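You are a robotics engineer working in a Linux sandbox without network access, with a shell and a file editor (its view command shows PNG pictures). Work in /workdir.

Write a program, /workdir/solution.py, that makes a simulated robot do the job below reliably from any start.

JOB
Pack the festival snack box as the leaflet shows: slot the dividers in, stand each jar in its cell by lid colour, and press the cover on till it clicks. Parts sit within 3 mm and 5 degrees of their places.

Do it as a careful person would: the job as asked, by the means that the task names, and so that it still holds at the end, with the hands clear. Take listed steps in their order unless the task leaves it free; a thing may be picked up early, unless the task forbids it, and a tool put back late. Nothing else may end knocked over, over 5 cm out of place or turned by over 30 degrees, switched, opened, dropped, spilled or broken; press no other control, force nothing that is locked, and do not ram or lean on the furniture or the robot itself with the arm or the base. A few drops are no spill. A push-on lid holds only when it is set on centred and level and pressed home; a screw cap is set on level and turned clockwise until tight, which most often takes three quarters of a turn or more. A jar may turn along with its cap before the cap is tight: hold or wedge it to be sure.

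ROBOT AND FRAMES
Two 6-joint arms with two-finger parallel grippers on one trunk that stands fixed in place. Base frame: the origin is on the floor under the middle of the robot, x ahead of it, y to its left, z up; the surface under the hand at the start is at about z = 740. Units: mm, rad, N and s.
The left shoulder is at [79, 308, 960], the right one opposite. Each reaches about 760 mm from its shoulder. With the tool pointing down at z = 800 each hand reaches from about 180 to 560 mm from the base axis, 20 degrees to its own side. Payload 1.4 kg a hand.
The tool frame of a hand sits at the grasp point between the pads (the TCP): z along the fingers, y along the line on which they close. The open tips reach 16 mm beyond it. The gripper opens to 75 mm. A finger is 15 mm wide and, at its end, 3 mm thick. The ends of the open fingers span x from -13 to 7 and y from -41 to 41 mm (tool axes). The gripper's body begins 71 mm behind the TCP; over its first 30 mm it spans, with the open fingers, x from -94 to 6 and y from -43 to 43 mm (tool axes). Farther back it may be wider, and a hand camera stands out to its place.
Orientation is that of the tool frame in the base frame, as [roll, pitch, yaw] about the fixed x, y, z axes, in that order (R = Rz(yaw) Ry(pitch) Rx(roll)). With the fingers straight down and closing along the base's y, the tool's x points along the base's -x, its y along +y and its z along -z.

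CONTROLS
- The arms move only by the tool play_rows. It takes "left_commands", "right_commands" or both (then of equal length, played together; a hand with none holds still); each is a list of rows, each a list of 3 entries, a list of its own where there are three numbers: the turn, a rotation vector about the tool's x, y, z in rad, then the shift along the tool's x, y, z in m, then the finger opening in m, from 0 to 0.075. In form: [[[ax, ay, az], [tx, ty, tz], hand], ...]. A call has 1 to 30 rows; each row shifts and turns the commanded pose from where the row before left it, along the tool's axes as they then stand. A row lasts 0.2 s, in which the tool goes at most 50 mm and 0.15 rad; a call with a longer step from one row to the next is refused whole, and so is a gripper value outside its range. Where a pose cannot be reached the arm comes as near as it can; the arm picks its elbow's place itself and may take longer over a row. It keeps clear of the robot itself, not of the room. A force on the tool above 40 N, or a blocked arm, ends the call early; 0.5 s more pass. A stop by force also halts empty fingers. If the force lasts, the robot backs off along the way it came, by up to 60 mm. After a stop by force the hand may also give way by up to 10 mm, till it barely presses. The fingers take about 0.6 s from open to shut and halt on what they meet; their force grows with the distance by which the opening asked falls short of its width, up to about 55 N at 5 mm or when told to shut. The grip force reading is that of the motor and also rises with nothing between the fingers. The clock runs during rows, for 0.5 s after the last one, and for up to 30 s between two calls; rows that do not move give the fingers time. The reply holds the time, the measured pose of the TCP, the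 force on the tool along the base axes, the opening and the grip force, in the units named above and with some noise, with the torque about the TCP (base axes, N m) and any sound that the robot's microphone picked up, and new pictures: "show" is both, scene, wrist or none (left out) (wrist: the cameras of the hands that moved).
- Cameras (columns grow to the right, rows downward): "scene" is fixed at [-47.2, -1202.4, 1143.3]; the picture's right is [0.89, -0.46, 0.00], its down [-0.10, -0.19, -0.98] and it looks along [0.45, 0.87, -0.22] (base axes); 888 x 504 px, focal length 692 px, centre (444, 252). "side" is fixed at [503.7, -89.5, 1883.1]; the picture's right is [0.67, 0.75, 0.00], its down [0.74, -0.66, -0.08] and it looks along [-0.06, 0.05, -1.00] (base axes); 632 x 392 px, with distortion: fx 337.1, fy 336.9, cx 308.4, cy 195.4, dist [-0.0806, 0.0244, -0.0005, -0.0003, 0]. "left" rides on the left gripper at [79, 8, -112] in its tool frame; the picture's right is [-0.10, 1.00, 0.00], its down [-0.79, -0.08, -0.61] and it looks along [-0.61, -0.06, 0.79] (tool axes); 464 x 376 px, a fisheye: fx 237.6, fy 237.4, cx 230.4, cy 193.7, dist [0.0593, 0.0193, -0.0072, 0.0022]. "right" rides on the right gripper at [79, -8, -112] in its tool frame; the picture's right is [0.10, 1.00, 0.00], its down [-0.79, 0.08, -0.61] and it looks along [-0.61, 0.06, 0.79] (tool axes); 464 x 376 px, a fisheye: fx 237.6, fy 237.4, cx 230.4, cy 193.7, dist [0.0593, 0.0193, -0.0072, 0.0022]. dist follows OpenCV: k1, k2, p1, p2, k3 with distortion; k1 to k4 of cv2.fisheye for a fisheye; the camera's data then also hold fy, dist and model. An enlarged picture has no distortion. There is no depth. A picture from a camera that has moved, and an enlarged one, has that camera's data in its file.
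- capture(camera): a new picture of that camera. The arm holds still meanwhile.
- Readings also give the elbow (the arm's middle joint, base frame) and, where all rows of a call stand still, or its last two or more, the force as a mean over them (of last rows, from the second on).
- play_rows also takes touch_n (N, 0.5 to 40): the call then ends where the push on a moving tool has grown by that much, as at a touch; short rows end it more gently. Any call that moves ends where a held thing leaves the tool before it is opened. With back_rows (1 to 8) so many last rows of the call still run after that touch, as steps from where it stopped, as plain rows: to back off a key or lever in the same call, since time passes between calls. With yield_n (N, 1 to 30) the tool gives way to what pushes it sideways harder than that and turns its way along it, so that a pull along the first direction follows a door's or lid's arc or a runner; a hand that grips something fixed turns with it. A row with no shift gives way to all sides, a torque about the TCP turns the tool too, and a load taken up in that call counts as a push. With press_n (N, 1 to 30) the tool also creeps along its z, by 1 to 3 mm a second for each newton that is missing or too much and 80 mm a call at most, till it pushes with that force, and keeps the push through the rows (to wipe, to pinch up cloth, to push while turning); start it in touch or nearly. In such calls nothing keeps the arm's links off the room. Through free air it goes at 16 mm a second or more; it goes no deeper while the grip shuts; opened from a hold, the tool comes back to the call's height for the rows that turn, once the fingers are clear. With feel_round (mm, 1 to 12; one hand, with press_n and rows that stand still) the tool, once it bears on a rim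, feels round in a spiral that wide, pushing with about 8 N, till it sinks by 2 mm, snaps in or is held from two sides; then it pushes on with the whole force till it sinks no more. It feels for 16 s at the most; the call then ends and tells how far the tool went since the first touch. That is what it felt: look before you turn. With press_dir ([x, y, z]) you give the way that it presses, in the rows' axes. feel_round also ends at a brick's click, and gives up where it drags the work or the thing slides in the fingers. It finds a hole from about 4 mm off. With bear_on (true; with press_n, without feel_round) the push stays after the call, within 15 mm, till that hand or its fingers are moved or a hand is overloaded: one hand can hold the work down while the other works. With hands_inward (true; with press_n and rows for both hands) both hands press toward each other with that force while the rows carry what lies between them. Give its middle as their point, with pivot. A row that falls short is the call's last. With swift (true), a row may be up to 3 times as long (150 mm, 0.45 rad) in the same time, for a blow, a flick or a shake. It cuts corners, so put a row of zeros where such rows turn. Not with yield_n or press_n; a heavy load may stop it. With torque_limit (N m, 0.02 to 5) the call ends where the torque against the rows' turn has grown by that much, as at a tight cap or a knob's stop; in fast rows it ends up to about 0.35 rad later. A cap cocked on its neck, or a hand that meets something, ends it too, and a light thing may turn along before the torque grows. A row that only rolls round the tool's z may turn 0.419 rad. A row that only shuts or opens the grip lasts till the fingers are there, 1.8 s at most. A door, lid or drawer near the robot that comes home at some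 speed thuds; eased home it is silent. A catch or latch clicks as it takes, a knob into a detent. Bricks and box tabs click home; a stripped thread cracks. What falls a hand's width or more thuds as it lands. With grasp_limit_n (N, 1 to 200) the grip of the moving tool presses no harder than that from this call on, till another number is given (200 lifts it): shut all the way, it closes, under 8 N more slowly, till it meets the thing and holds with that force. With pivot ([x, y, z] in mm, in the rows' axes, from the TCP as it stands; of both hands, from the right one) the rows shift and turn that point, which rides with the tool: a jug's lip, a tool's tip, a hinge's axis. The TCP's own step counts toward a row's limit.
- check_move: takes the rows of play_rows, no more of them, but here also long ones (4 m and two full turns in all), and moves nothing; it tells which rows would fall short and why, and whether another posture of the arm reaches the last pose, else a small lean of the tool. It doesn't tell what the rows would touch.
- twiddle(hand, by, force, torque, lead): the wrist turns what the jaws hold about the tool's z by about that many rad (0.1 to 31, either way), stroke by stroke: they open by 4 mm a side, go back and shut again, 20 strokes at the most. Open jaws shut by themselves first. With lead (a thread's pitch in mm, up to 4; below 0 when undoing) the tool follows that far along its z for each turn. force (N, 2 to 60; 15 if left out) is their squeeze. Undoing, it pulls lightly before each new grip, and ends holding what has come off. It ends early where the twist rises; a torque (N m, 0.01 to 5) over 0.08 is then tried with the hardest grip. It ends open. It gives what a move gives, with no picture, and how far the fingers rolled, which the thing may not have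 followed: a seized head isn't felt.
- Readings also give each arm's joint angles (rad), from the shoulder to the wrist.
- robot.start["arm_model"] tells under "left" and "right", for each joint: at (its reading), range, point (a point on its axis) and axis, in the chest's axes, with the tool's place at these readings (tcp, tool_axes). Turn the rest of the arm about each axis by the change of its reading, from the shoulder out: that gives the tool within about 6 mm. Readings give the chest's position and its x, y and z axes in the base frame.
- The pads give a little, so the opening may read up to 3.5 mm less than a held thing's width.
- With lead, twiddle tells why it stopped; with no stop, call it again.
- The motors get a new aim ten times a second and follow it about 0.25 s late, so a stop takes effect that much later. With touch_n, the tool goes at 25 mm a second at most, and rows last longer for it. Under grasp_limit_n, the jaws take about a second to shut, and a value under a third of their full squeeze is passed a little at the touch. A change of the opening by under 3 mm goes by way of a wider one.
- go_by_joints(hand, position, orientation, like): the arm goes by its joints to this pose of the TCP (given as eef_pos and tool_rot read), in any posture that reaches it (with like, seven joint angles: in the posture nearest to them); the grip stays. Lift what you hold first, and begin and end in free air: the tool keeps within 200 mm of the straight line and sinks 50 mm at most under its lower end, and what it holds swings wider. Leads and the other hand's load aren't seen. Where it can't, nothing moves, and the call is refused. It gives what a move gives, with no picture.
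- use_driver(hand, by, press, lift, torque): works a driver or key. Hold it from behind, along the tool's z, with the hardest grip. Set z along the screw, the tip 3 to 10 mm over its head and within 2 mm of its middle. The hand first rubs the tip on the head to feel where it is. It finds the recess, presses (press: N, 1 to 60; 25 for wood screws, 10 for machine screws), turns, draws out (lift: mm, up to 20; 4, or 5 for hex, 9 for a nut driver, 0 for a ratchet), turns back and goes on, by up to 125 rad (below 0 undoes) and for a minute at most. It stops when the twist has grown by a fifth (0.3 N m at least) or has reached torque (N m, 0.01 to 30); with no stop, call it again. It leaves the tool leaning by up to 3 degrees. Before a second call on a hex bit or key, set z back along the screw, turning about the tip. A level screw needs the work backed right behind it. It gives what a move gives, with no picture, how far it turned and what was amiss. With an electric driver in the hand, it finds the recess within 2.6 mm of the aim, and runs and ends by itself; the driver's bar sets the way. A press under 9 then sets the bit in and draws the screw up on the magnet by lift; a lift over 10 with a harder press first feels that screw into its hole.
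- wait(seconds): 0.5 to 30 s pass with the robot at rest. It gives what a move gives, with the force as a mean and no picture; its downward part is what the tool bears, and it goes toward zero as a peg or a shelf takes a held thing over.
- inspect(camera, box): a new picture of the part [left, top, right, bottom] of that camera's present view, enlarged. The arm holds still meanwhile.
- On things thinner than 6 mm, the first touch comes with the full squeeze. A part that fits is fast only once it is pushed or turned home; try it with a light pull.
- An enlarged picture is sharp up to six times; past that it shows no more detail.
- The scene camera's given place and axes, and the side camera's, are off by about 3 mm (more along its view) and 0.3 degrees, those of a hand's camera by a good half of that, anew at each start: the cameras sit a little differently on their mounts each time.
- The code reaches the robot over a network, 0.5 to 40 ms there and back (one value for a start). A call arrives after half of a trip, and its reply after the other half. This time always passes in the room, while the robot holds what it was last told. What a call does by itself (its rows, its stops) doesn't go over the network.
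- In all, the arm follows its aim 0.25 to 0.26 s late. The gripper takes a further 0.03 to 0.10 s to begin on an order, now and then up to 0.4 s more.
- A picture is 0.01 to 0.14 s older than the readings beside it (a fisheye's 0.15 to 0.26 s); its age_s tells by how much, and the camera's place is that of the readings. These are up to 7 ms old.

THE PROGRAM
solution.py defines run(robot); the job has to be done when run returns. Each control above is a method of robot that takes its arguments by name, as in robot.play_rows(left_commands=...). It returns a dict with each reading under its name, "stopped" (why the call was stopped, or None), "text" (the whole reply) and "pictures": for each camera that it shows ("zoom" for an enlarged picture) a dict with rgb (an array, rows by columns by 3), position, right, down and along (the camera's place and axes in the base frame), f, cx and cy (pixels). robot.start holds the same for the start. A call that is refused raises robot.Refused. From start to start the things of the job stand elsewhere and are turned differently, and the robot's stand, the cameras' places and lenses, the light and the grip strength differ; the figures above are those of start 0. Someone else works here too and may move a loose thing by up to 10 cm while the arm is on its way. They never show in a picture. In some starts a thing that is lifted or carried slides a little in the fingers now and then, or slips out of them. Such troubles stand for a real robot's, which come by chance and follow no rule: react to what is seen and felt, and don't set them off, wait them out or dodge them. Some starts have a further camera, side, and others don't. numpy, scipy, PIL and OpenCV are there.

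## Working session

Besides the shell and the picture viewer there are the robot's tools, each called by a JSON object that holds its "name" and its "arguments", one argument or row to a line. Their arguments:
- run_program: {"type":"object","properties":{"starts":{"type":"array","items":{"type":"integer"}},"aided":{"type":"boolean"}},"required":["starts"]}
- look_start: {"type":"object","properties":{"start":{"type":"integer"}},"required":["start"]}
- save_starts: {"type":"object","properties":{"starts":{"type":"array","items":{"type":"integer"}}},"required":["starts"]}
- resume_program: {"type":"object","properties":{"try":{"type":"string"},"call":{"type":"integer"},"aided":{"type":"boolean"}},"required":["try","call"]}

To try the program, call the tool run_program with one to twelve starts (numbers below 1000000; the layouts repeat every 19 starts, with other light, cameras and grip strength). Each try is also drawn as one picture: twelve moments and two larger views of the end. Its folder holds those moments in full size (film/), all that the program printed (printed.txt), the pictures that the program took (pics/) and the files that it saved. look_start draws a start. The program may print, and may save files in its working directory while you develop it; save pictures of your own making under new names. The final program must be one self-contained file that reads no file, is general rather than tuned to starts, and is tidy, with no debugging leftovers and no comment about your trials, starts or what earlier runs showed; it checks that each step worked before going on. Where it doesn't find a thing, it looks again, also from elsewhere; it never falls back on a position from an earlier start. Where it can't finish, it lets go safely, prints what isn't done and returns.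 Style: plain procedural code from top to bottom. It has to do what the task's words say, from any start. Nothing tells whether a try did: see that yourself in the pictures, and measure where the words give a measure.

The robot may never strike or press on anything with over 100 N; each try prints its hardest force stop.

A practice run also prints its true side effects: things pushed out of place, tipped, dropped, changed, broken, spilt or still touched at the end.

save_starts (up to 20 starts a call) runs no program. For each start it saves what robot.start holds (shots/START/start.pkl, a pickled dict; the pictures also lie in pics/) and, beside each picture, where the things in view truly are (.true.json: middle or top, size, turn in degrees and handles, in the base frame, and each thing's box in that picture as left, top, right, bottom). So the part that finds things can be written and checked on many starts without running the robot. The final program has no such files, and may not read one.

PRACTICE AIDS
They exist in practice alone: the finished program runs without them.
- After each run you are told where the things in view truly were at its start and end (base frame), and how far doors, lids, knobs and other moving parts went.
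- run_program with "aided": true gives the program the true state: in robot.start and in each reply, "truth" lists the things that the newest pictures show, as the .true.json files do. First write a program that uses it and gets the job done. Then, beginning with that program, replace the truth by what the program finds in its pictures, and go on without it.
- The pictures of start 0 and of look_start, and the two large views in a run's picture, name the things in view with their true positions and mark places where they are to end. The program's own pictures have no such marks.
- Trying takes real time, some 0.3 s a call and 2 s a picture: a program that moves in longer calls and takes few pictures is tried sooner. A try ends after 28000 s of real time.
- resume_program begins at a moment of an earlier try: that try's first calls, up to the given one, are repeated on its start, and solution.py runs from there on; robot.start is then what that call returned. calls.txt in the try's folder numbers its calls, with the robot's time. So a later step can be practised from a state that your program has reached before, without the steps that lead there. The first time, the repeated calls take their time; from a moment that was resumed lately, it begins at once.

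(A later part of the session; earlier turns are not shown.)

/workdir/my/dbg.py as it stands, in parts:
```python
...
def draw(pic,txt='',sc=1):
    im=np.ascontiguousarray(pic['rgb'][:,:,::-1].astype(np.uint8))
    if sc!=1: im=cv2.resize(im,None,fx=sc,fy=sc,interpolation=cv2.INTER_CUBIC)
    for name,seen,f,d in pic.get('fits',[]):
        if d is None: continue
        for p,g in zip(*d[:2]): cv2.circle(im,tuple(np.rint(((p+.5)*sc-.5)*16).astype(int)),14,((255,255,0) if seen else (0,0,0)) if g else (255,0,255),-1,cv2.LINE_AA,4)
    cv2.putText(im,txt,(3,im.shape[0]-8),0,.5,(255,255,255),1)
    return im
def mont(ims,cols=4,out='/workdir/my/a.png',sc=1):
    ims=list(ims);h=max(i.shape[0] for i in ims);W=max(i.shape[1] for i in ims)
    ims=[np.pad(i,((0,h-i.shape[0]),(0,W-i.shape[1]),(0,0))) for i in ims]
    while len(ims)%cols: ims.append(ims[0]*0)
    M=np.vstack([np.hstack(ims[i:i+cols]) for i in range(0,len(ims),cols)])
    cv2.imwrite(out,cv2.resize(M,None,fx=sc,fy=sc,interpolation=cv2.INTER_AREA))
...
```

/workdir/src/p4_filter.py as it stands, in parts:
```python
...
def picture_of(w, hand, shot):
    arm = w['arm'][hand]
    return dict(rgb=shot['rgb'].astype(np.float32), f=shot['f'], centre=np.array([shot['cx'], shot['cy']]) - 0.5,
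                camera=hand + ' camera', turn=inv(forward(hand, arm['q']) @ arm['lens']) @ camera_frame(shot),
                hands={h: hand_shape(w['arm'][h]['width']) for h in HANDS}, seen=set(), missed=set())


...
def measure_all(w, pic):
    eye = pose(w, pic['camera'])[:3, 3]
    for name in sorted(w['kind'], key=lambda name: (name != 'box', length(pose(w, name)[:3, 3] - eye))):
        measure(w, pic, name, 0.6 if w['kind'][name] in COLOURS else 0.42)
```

View /workdir/runs/011_start3/film.png

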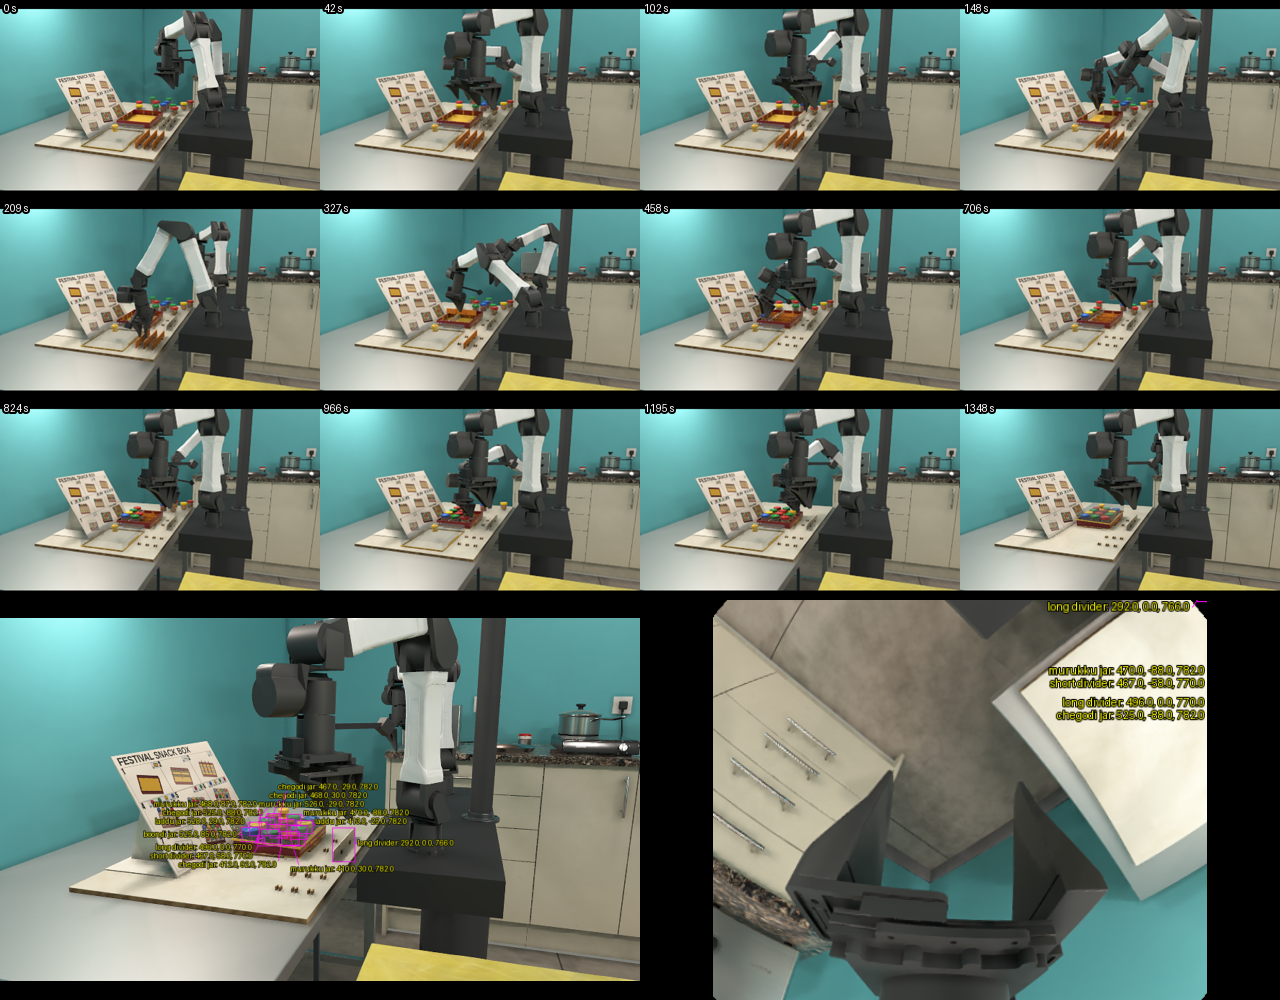

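```bash
cd /workdir
awk '/==== PACK/{c++} c==14' runs/011_start3/trace.txt | sed -E 's/ [a-z0-9]+!:[0-9./z]+//g' | cut -c1-170; awk '/==== PACK/{c++} c==18' runs/011_start3/trace.txt | sed -E 's/ (red|green|blue|yellow|long|short)[0-9]+!?:[0-9./z]+//g' | tail -28 | cut -c1-170
```

```text
527 ==== PACK red [-58.  87.] box [464.9  -4.5] -1.04
527 == TAKE red 2 right [ 253. -389.  804.] tilt 17 heading -30 t 881.9
528 move r [463. -92. 897.] err [ 2.3  1.9 -0.1] [ 0.3 -0.5  0. ] F [-1. -1. -1.] w 74.9
529 move r [ 253. -389.  897.] err [-1.   0.4  0.2] [-0.3 -0.5 -0.2] F [1. 0. 1.] w 74.9
530 move r [ 253. -389.  874.] err [-2.1  1.9 -5.5] [ 0.5  0.9 -0.1] F [-0. -0.  1.] w 74.9
531 look r red2:1.00/37 | at [ 255.1 -390.2  778. ] tilt[0. 0.] true[264.0, -390.0, 778.0]
532 move r [ 253. -389.  830.] err [-4.8  1.4 -4.1] [0.6 1.5 0. ] F [0. 1. 1.] w 58.0
533 move r [ 253. -389.  830.] err [0.9 0.3 1.3] [ 0.1 -0.5 -0.1] F [ 0. -0. -2.] w 58.0
533 settle r True 1 [5.4 4.9] [1.1 1.5]
534 look r red2:0.97/37 | at [ 255.1 -390.1  778. ] tilt[0. 0.] true[264.0, -390.0, 778.0]
535 move r [ 253. -389.  804.] err [-5.7  2.1 -5.7] [ 0.6  1.2 -0.4] F [-0. -1.  0.] w 58.0
536 move r [ 253. -389.  804.] err [ 4.2 -1.4  2.8] [-0.1 -1.1 -0.2] F [ 0. -0. -1.] w 58.0
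537 settle r True 2 [6.4 6.4] [1.  1.4]
538 look r red2:1.00/39 | at [ 255.1 -390.   778. ] tilt[0. 0.] true[264.0, -390.0, 778.0]
539 gap 0.0 42.5 54.8 moved [-0.3 -0.6 -0.1]
540 look r red2:1.00/21 | at [ 255.4 -389.4  778. ] tilt[0.2 0.1] true[264.0, -390.0, 778.0] pad[-0.3 -0.6 42.8]
541 move r [ 253. -388.  842.] err [ 2.5 -1.2  0.7] [-0.5 -0.9 -0. ] F [-0. -0. -2.] w 42.5
542 look r red2:0.95/21 | at [ 258.8 -391.3  819. ] tilt[0.7 1.1] true[267.0, -391.0, 819.0] pad[-0.2 -0.7 42.8]
543 move r [ 256. -390.  897.] err [ 3.4 -1.   1.3] [-0.6 -1.1  0.1] F [ 0. -1. -1.] w 42.1
544 move r [406.  81. 897.] err [-0.4  1.1  0.3] [0.6 0.1 0. ] F [-3. -4. -1.] w 42.1
545 move r [406.  81. 846.] err [-3.1 -3.6 -6.3] [-0.7  0.6 -0.1] F [1. 1. 1.] w 42.1
546 look r box:0.79/86 red2:1.00/20 | at [403.5  78.1 814.7] tilt[-0.4 -1.5] off[-5.3 -6.1 32.7] true[408.0, 85.0, 813.0] pad[-0.3 -0.8 42.9]
547 move r [406.  81. 847.] err [-0.3  1.6 -1.9] [ 0.1 -0.1  0.3] F [ 0.  2. -1.] w 42.1
547 settle r True 1 [8.1 7.9] [1.8 1.9]
548 look r box:0.85/84/z3 red2:1.00/21 | at [409.6  86.4 821.1] tilt[0.2 0.3] off[ 1.3  2.9 39.1] true[411.0, 92.0, 820.0] pad[-0.3 -0.9 43. ]
550 move r [406.  81. 847.] err [0.  2.  1.7] [ 0.4 -0.2 -0. ] F [-2. -3. -1.] w 42.1
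550 settle r True 2 [3.3 1. ] [2.3 1.9]
551 look r box:0.74/92/z3 red2:1.00/21 | at [407.8  84.3 820.6] tilt[-0.1 -0. ] off[-0.7  0.8 38.6] true[410.0, 90.0, 821.0] pad[-0.4 -0.9 43.1]
552 move r [406.  81. 810.] err [-0.5 -0.1  0.7] [ 0.2  0.  -0.2] F [-0. -0.  1.] w 42.1
553 look r box:0.82/62 red2:0.90/20 | at [407.8  84.1 786. ] tilt[0.  0.2] off[-0.6  0.6  4. ] true[411.0, 90.0, 785.0] pad[-0.4 -1.  43.2]
554 move r [406.  81. 806.] err [-0.6  1.8  3.6] [ 0.3 -0.2 -0. ] F [-0. -2.  0.] w 42.1
555 look r box:0.86/57/z4 red2:0.95/19 | at [409.7  86.5 785.3] tilt[0.3 0.6] off[1.4 3.2 3.3] true[412.0, 91.0, 784.0] pad[-0.5 -1.  43.3]
556 gap 52.0 52.2 0.0 moved [ 1.7  1.3 -0. ]
557 move r [409.  85. 855.] err [ 1.6 -0.4 -0.8] [ 0.3 -0.2 -0. ] F [ 0.  1. -1.] w 52.2
558 look r box:0.89/87 red2:0.85/34 | at [411.3  87.8 782. ] tilt[0. 0.] off[2.8 4.2 0. ] true[412.0, 92.0, 782.0]
760 look r box:0.56/82 cover1:0.53/239 | at [463.5  -1.5 801. ] tilt[-0.6  0.3] off[-1.5  3.1 12. ] pad[ 0.4 -0.3 54.3]
761 move l [463.  -4. 853.] err [-0.3  2.8 -3.5] [0.2 0.6 0.1] F [ 1.  0. -2.] w 28.8
763 move l [463.  -4. 853.] err [-1.5  2.8 -3.3] [0.2 0.5 0.1] F [-2.  2. -2.] w 28.8
765 settle l False 5 [3.5 5.7] [4.  7.1]
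766 move l [463.  -4. 837.] err [-1.6  2.9 10.7] [0.3 0.7 0.1] F [ 0. -0. 10.] w 28.8
767 push 5 dq [ 0.1 -0.1 -0.   0.2 -0.1 -0.1] lead [-0.1  1.8  1.   0.6  0.1  0.1] d [ 0.2 -0.7  0.7] F [-1.1  1.4  3.8]
768 look r box!:0.39/118 cover1:0.54/233 | at [462.7  -1.3 799.6] tilt[-0.6  0.3] off[-2.3  3.3 10.6] true[467.0, 0.0, 770.0] pad[ 0.4 -0.3 54.3]
769 push 10 dq [ 0.1  0.1  0.  -0.  -0.1  0. ] lead [-0.1  3.3  2.   1.7  0.1 -0. ] d [ 0.5  0.8 -1. ] F [ 0.1 -0.1  8.2]
770 look r box!:0.36/130 cover1:0.54/238 | at [463.2  -1.  798.9] tilt[-0.7  0.3] off[-1.9  3.6  9.9] true[467.0, 0.0, 770.0] pad[ 0.4 -0.3 54.3]
771 push 15 dq [-0.   0.1  0.1  0.   0.1  0. ] lead [ 0.   5.1  2.9  2.4 -0.1 -0. ] d [-1.  -0.1 -1.1] F [-2.9  1.3 13.5]
772 look r box!:0.37/122 cover1:0.53/240/z3 | at [463.   -1.2 798.9] tilt[-0.6  0.4] off[-2.   3.4  9.9] true[467.0, 0.0, 770.0] pad[ 0.4 -0.3 54.3]
773 push 20 dq [ 0.1  0.1  0.1 -0.  -0.1 -0. ] lead [-0.1  6.8  3.9  3.2 -0.  -0. ] d [ 0.5  1.3 -1.3] F [ 0.4 -0.9 18.9]
774 look r box!:0.36/132 cover1:0.43/204 | at [463.7   0.1 798.1] tilt[-0.7  0.3] off[-1.3  4.7  9.1] true[467.0, 0.0, 770.0] pad[ 0.4 -0.3 54.3]
775 push 25 dq [-0.   0.1  0.3  0.2 -0.  -0.1] lead [ 0.   8.5  4.6  3.7 -0.1 -0. ] d [-2.4  0.9 -2.5] F [-0.2 -0.9 23.6]
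776 look r box!:0.30/149 cover1!:0.07/175 | at [461.    1.4 795.6] tilt[-1.1  0.7] off[-4.2  6.1  6.6] true[467.0, 0.0, 770.0] pad[ 0.4 -0.4 54.2]
777 push 30 dq [-0.   0.6  0.1 -0.  -0.   0. ] lead [ 0.   9.7  5.8  4.2 -0.1 -0.1] d [-1.3  0.9 -5.3] F [ 0.6  0.2 28.2]
778 look r box!:0.24/156 cover1!:0.36/171/z3 | at [459.2   2.7 790.4] tilt[-1.7  1.1] off[-6.1  7.4  1.4] true[467.0, 0.0, 770.0] pad[ 0.4 -0.4 54.2]
779 STOP stopped in row 4 (left hand): the arm was blocked; the commanded pose is now the measured one
780 push 35 dq [-0.1 -1.1 -0.6 -0.1  0.1  0.1] lead [ 0.   0.4  0.1  0.  -0.1 -0. ] d [ 3.1 -3.4 10.4] F [-0.2 -1.   1.4]
781 look r box:0.56/78 cover1:0.52/244 | at [462.4  -1.3 799.4] tilt[-0.6  0.3] off[-2.7  3.3 10.4] true[467.0, 0.0, 770.0] pad[ 0.5 -0.4 54.2]
782 push 0 dq [-0.1 -0.  -0.  -0.   0.  -0. ] lead [ 0.1  0.   0.   0.  -0.   0. ] d [-0.6 -1.  -0. ] F [-0.4 -0.4  0.2]
783 gap 60.0 59.8 0.1 moved [0.2 0.3 0. ]
784 move l [461.  -2. 892.] err [ 1.2  0.2 -0.3] [ 0.  -0.1  0.1] F [-4.  2. -1.] w 59.8
785 look r box!:0.32/158 cover1:0.54/287/z5 | at [463.3  -1.2 798.6] tilt[ 2.7 -2. ] off[-0.9  2.8  9.7] true[467.0, 0.0, 770.0]
786 look l box!:0.31/156 cover1:0.72/233 | at [462.7  -1.3 799. ] tilt[ 2.4 -1.9] off[-1.6  2.7 10. ] true[467.0, 0.0, 770.0]
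787 move l [190. 500. 980.] err [-1.7  0.3  2.6] [ 0.4 -0.6 -0. ] F [2. 1. 1.] w 59.8
788 move r [ 190. -500.  980.] err [ 1.6 -2.3 -0.3] [-0.6  0.3  0.8] F [-1.  2. -1.] w 74.9
788 END real 1534 cpu 93
```

```bash
cd /workdir && cat >> my/dbg.py <<'EOF'
def snaps(run):
    run=glob.glob(f'/workdir/runs/{run}')[0];start=pickle.load(open(run+'/start.pkl','rb'))
    with open(run+'/snaps.pkl','rb') as f:
        while True:
            try: s=pickle.load(f)
            except EOFError: return
            s['run']=run;s['start']=start;yield s
def load(s):
    w=pickle.loads(s['w']);w['robot']=types.SimpleNamespace(start=s['start'])
    f=glob.glob(f"{s['run']}/pics/{s['n']:03d}_zoom.*g")[0]
    return w,picture_of(w,s['hand'],dict(s['shot'],rgb=cv2.imread(f)[:,:,::-1]))
EOF
cat > my/show.py <<'EOF'
exec(open('/workdir/my/dbg.py').read())
run=sys.argv[1];ns=list(map(int,sys.argv[2].split(',')));sc=float(sys.argv[3]) if len(sys.argv)>3 else 1;ims=[]
for s in snaps(run):
    if s['n'] in ns:
        w,pic=load(s)
        if len(sys.argv)<5: measure_all(w,pic)
        ims.append(draw(pic,str(s['n']),sc))
mont(ims,min(len(ims),int(4.1/sc)))
EOF
du -sh runs/011_start3; ls runs/011_start3; ls runs/011_start3/pics | wc -l; ls runs/011_start3/pics | tail -3; python3 my/show.py 011_start3 546,553,558,56,57,760,781,786
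```

```text
169M	runs/011_start3
calls.txt
film
film.png
pics
printed.txt
snaps.pkl
solution.py
start.pkl
trace.txt
536
845_zoom.png
846_zoom.json
846_zoom.pngTraceback (most recent call last):
  File "/workdir/my/show.py", line 5, in <module>
    w,pic=load(s)
          ~~~~^^^
  File "<string>", line 28, in load
IndexError: list index out of range
```

```bash
cd /workdir && python3 - <<'EOF'
s=open('my/dbg.py').read()
s=s.replace("""    with open(run+'/snaps.pkl','rb') as f:
        while True:""","""    files=sorted(glob.glob(run+'/pics/*_zoom.png'),key=lambda f:int(os.path.basename(f).split('_')[0]))
    with open(run+'/snaps.pkl','rb') as f:
        for file in files:""").replace("s['run']=run;","s['run']=run;s['file']=file;").replace("""glob.glob(f"{s['run']}/pics/{s['n']:03d}_zoom.*g")[0]""","s['file']")
open('my/dbg.py','w').write(s)
EOF
python3 my/show.py 011_start3 546,553,558,56,57,760,781,786 && echo ok
```

```text
ok
```

View /workdir/my/a.png

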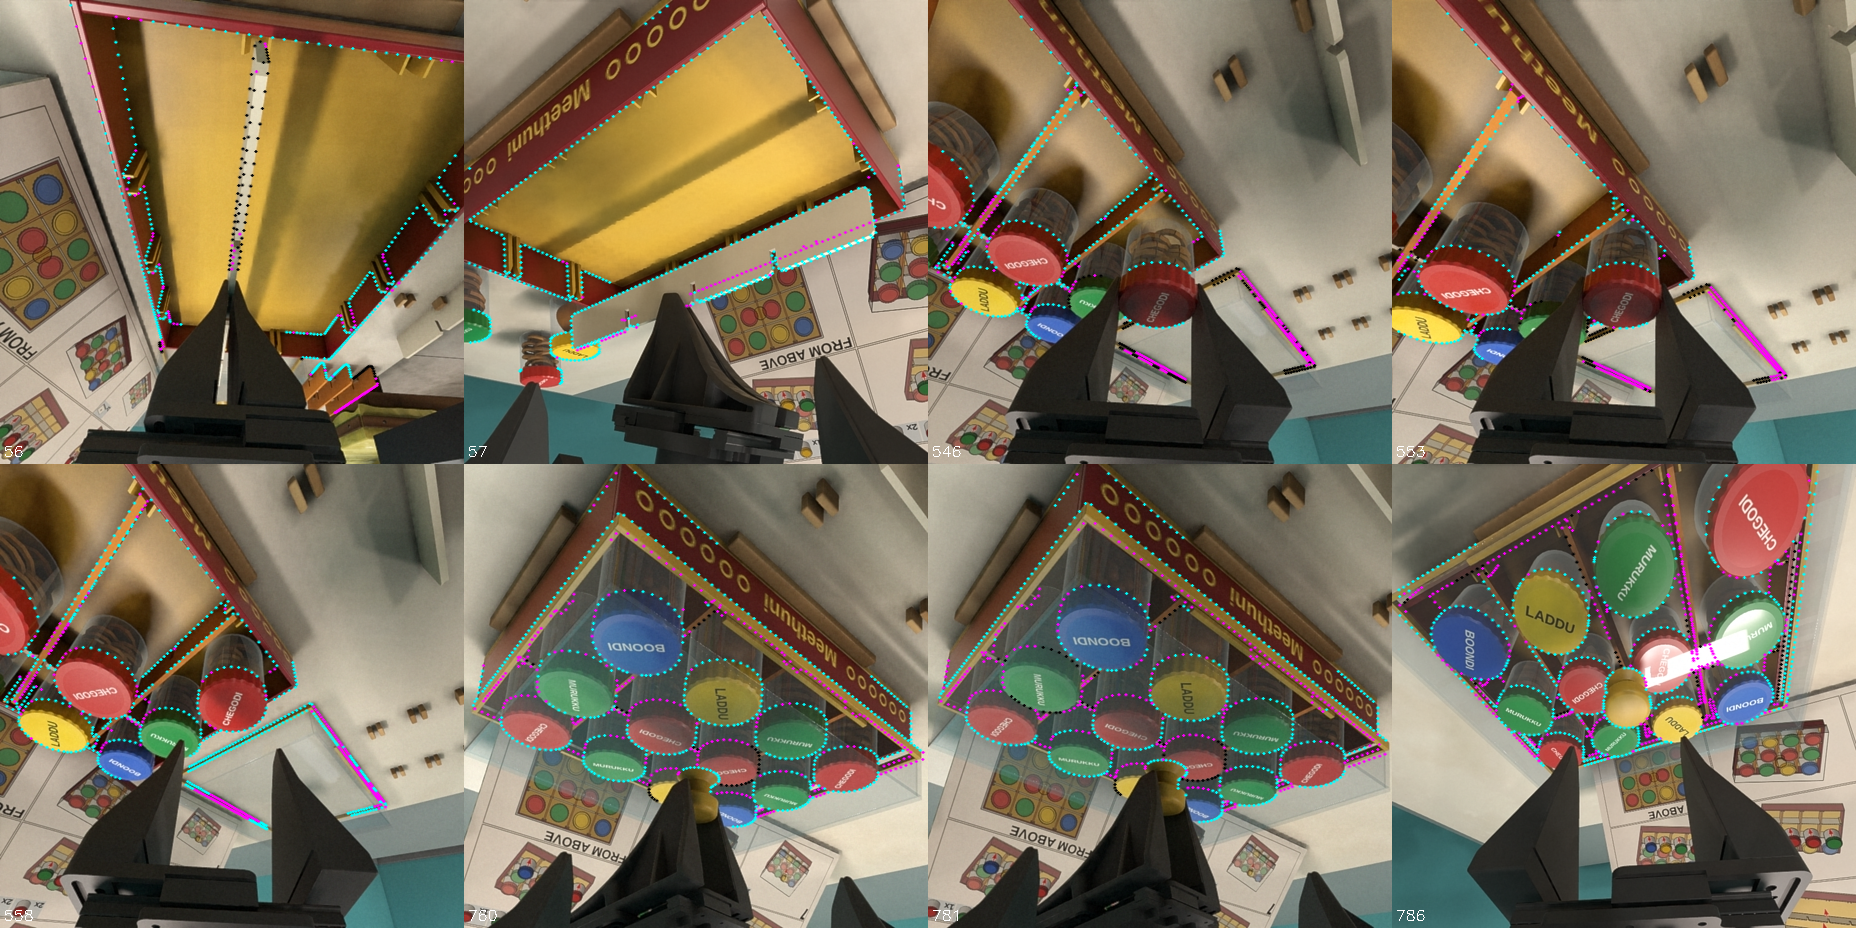

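```bash
cd /workdir && ls -la src my && cat build.sh && wc -l src/*
```

```text
my:
total 83460
drwxr-xr-x 2 agent agent     4096 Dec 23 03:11 .
drwxr-xr-x 8 agent agent     4096 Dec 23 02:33 ..
-rw-r--r-- 1 agent agent  2873137 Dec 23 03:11 a.png
-rw-r--r-- 1 agent agent  1247551 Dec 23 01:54 b.png
-rw-r--r-- 1 agent agent     2392 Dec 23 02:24 ba.py
-rw-r--r-- 1 agent agent  2021242 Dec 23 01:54 c.png
-rw-r--r-- 1 agent agent  3742589 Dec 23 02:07 cal.pkl
-rw-r--r-- 1 agent agent     1846 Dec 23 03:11 dbg.py
-rw-r--r-- 1 agent agent     4375 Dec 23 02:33 dev.py
-rw-r--r-- 1 agent agent     1369 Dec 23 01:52 e1.py
-rw-r--r-- 1 agent agent     1759 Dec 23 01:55 e2.py
-rw-r--r-- 1 agent agent     1283 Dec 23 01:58 e3.py
-rw-r--r-- 1 agent agent      931 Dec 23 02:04 e4.py
-rw-r--r-- 1 agent agent     1518 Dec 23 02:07 e5.py
-rw-r--r-- 1 agent agent     1802 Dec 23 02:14 e6.py
-rw-r--r-- 1 agent agent     1195 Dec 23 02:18 e7.py
-rw-r--r-- 1 agent agent     1951 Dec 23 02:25 e8.py
-rw-r--r-- 1 agent agent     1192 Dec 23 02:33 fake.py
-rw-r--r-- 1 agent agent     2674 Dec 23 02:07 kin.py
-rw-r--r-- 1 agent agent      900 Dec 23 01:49 m1.py
-rw-r--r-- 1 agent agent    25467 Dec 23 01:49 m1.txt
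-rw-r--r-- 1 agent agent     1324 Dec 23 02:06 m10.py
-rw-r--r-- 1 agent agent     1918 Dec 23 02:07 m11.py
-rw-r--r-- 1 agent agent     1087 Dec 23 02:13 m12.py
-rw-r--r-- 1 agent agent      211 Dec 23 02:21 m13.py
-rw-r--r-- 1 agent agent     2638 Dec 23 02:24 m14.py
-rw-r--r-- 1 agent agent      621 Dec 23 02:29 m15.py
-rw-r--r-- 1 agent agent      242 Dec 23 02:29 m16.py
-rw-r--r-- 1 agent agent      654 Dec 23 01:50 m2.py
-rw-r--r-- 1 agent agent      676 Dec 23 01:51 m3.py
-rw-r--r-- 1 agent agent     1070 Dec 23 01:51 m4.py
-rw-r--r-- 1 agent agent      335 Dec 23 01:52 m5.py
-rw-r--r-- 1 agent agent     1182 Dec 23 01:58 m6.py
-rw-r--r-- 1 agent agent     1253 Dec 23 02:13 m7.py
-rw-r--r-- 1 agent agent     1234 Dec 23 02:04 m8.py
-rw-r--r-- 1 agent agent     1215 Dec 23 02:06 m9.py
-rw-r--r-- 1 agent agent      567 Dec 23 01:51 mont.py
-rw-r--r-- 1 agent agent     1798 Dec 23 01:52 mv0.py
-rw-r--r-- 1 agent agent     2826 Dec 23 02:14 mv1.py
-rw-r--r-- 1 agent agent 68333022 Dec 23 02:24 obs.pkl
-rw-r--r-- 1 agent agent     1816 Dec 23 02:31 plantest.py
-rw-r--r-- 1 agent agent  2118010 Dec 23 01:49 scenes0.png
-rw-r--r-- 1 agent agent  2170451 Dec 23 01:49 scenes12.png
-rw-r--r-- 1 agent agent   637601 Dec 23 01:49 scenes18.png
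-rw-r--r-- 1 agent agent  2107663 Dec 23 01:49 scenes6.png
-rw-r--r-- 1 agent agent      344 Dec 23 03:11 show.py
-rw-r--r-- 1 agent agent    10985 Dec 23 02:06 vis.py

src:
total 72
drwxr-xr-x 2 agent agent 4096 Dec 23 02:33 .
drwxr-xr-x 8 agent agent 4096 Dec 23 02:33 ..
-rw-r--r-- 1 agent agent 5115 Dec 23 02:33 p1_geometry.py
-rw-r--r-- 1 agent agent 7007 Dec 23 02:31 p2_shapes.py
-rw-r--r-- 1 agent agent 7029 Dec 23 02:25 p3_vision.py
-rw-r--r-- 1 agent agent 7026 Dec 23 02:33 p4_filter.py
-rw-r--r-- 1 agent agent 8617 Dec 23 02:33 p5_motion.py
-rw-r--r-- 1 agent agent 5871 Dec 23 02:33 p6_find.py
-rw-r--r-- 1 agent agent 2507 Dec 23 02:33 p7_plan.py
-rw-r--r-- 1 agent agent 7093 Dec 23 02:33 p8_steps.py
#!/bin/sh
# dev build by default; "final" strips the tracing
cd /workdir
if [ "$1" = final ]; then cat src/p*.py | grep -v '# DEV$' > solution.py; else cat src/p*.py my/dev.py $1 > solution.py; fi
python3 -c "compile(open('solution.py').read(),'s','exec')"
  141 src/p1_geometry.py
  132 src/p2_shapes.py
  127 src/p3_vision.py
  152 src/p4_filter.py
  203 src/p5_motion.py
  120 src/p6_find.py
   49 src/p7_plan.py
  168 src/p8_steps.py
 1092 total
```

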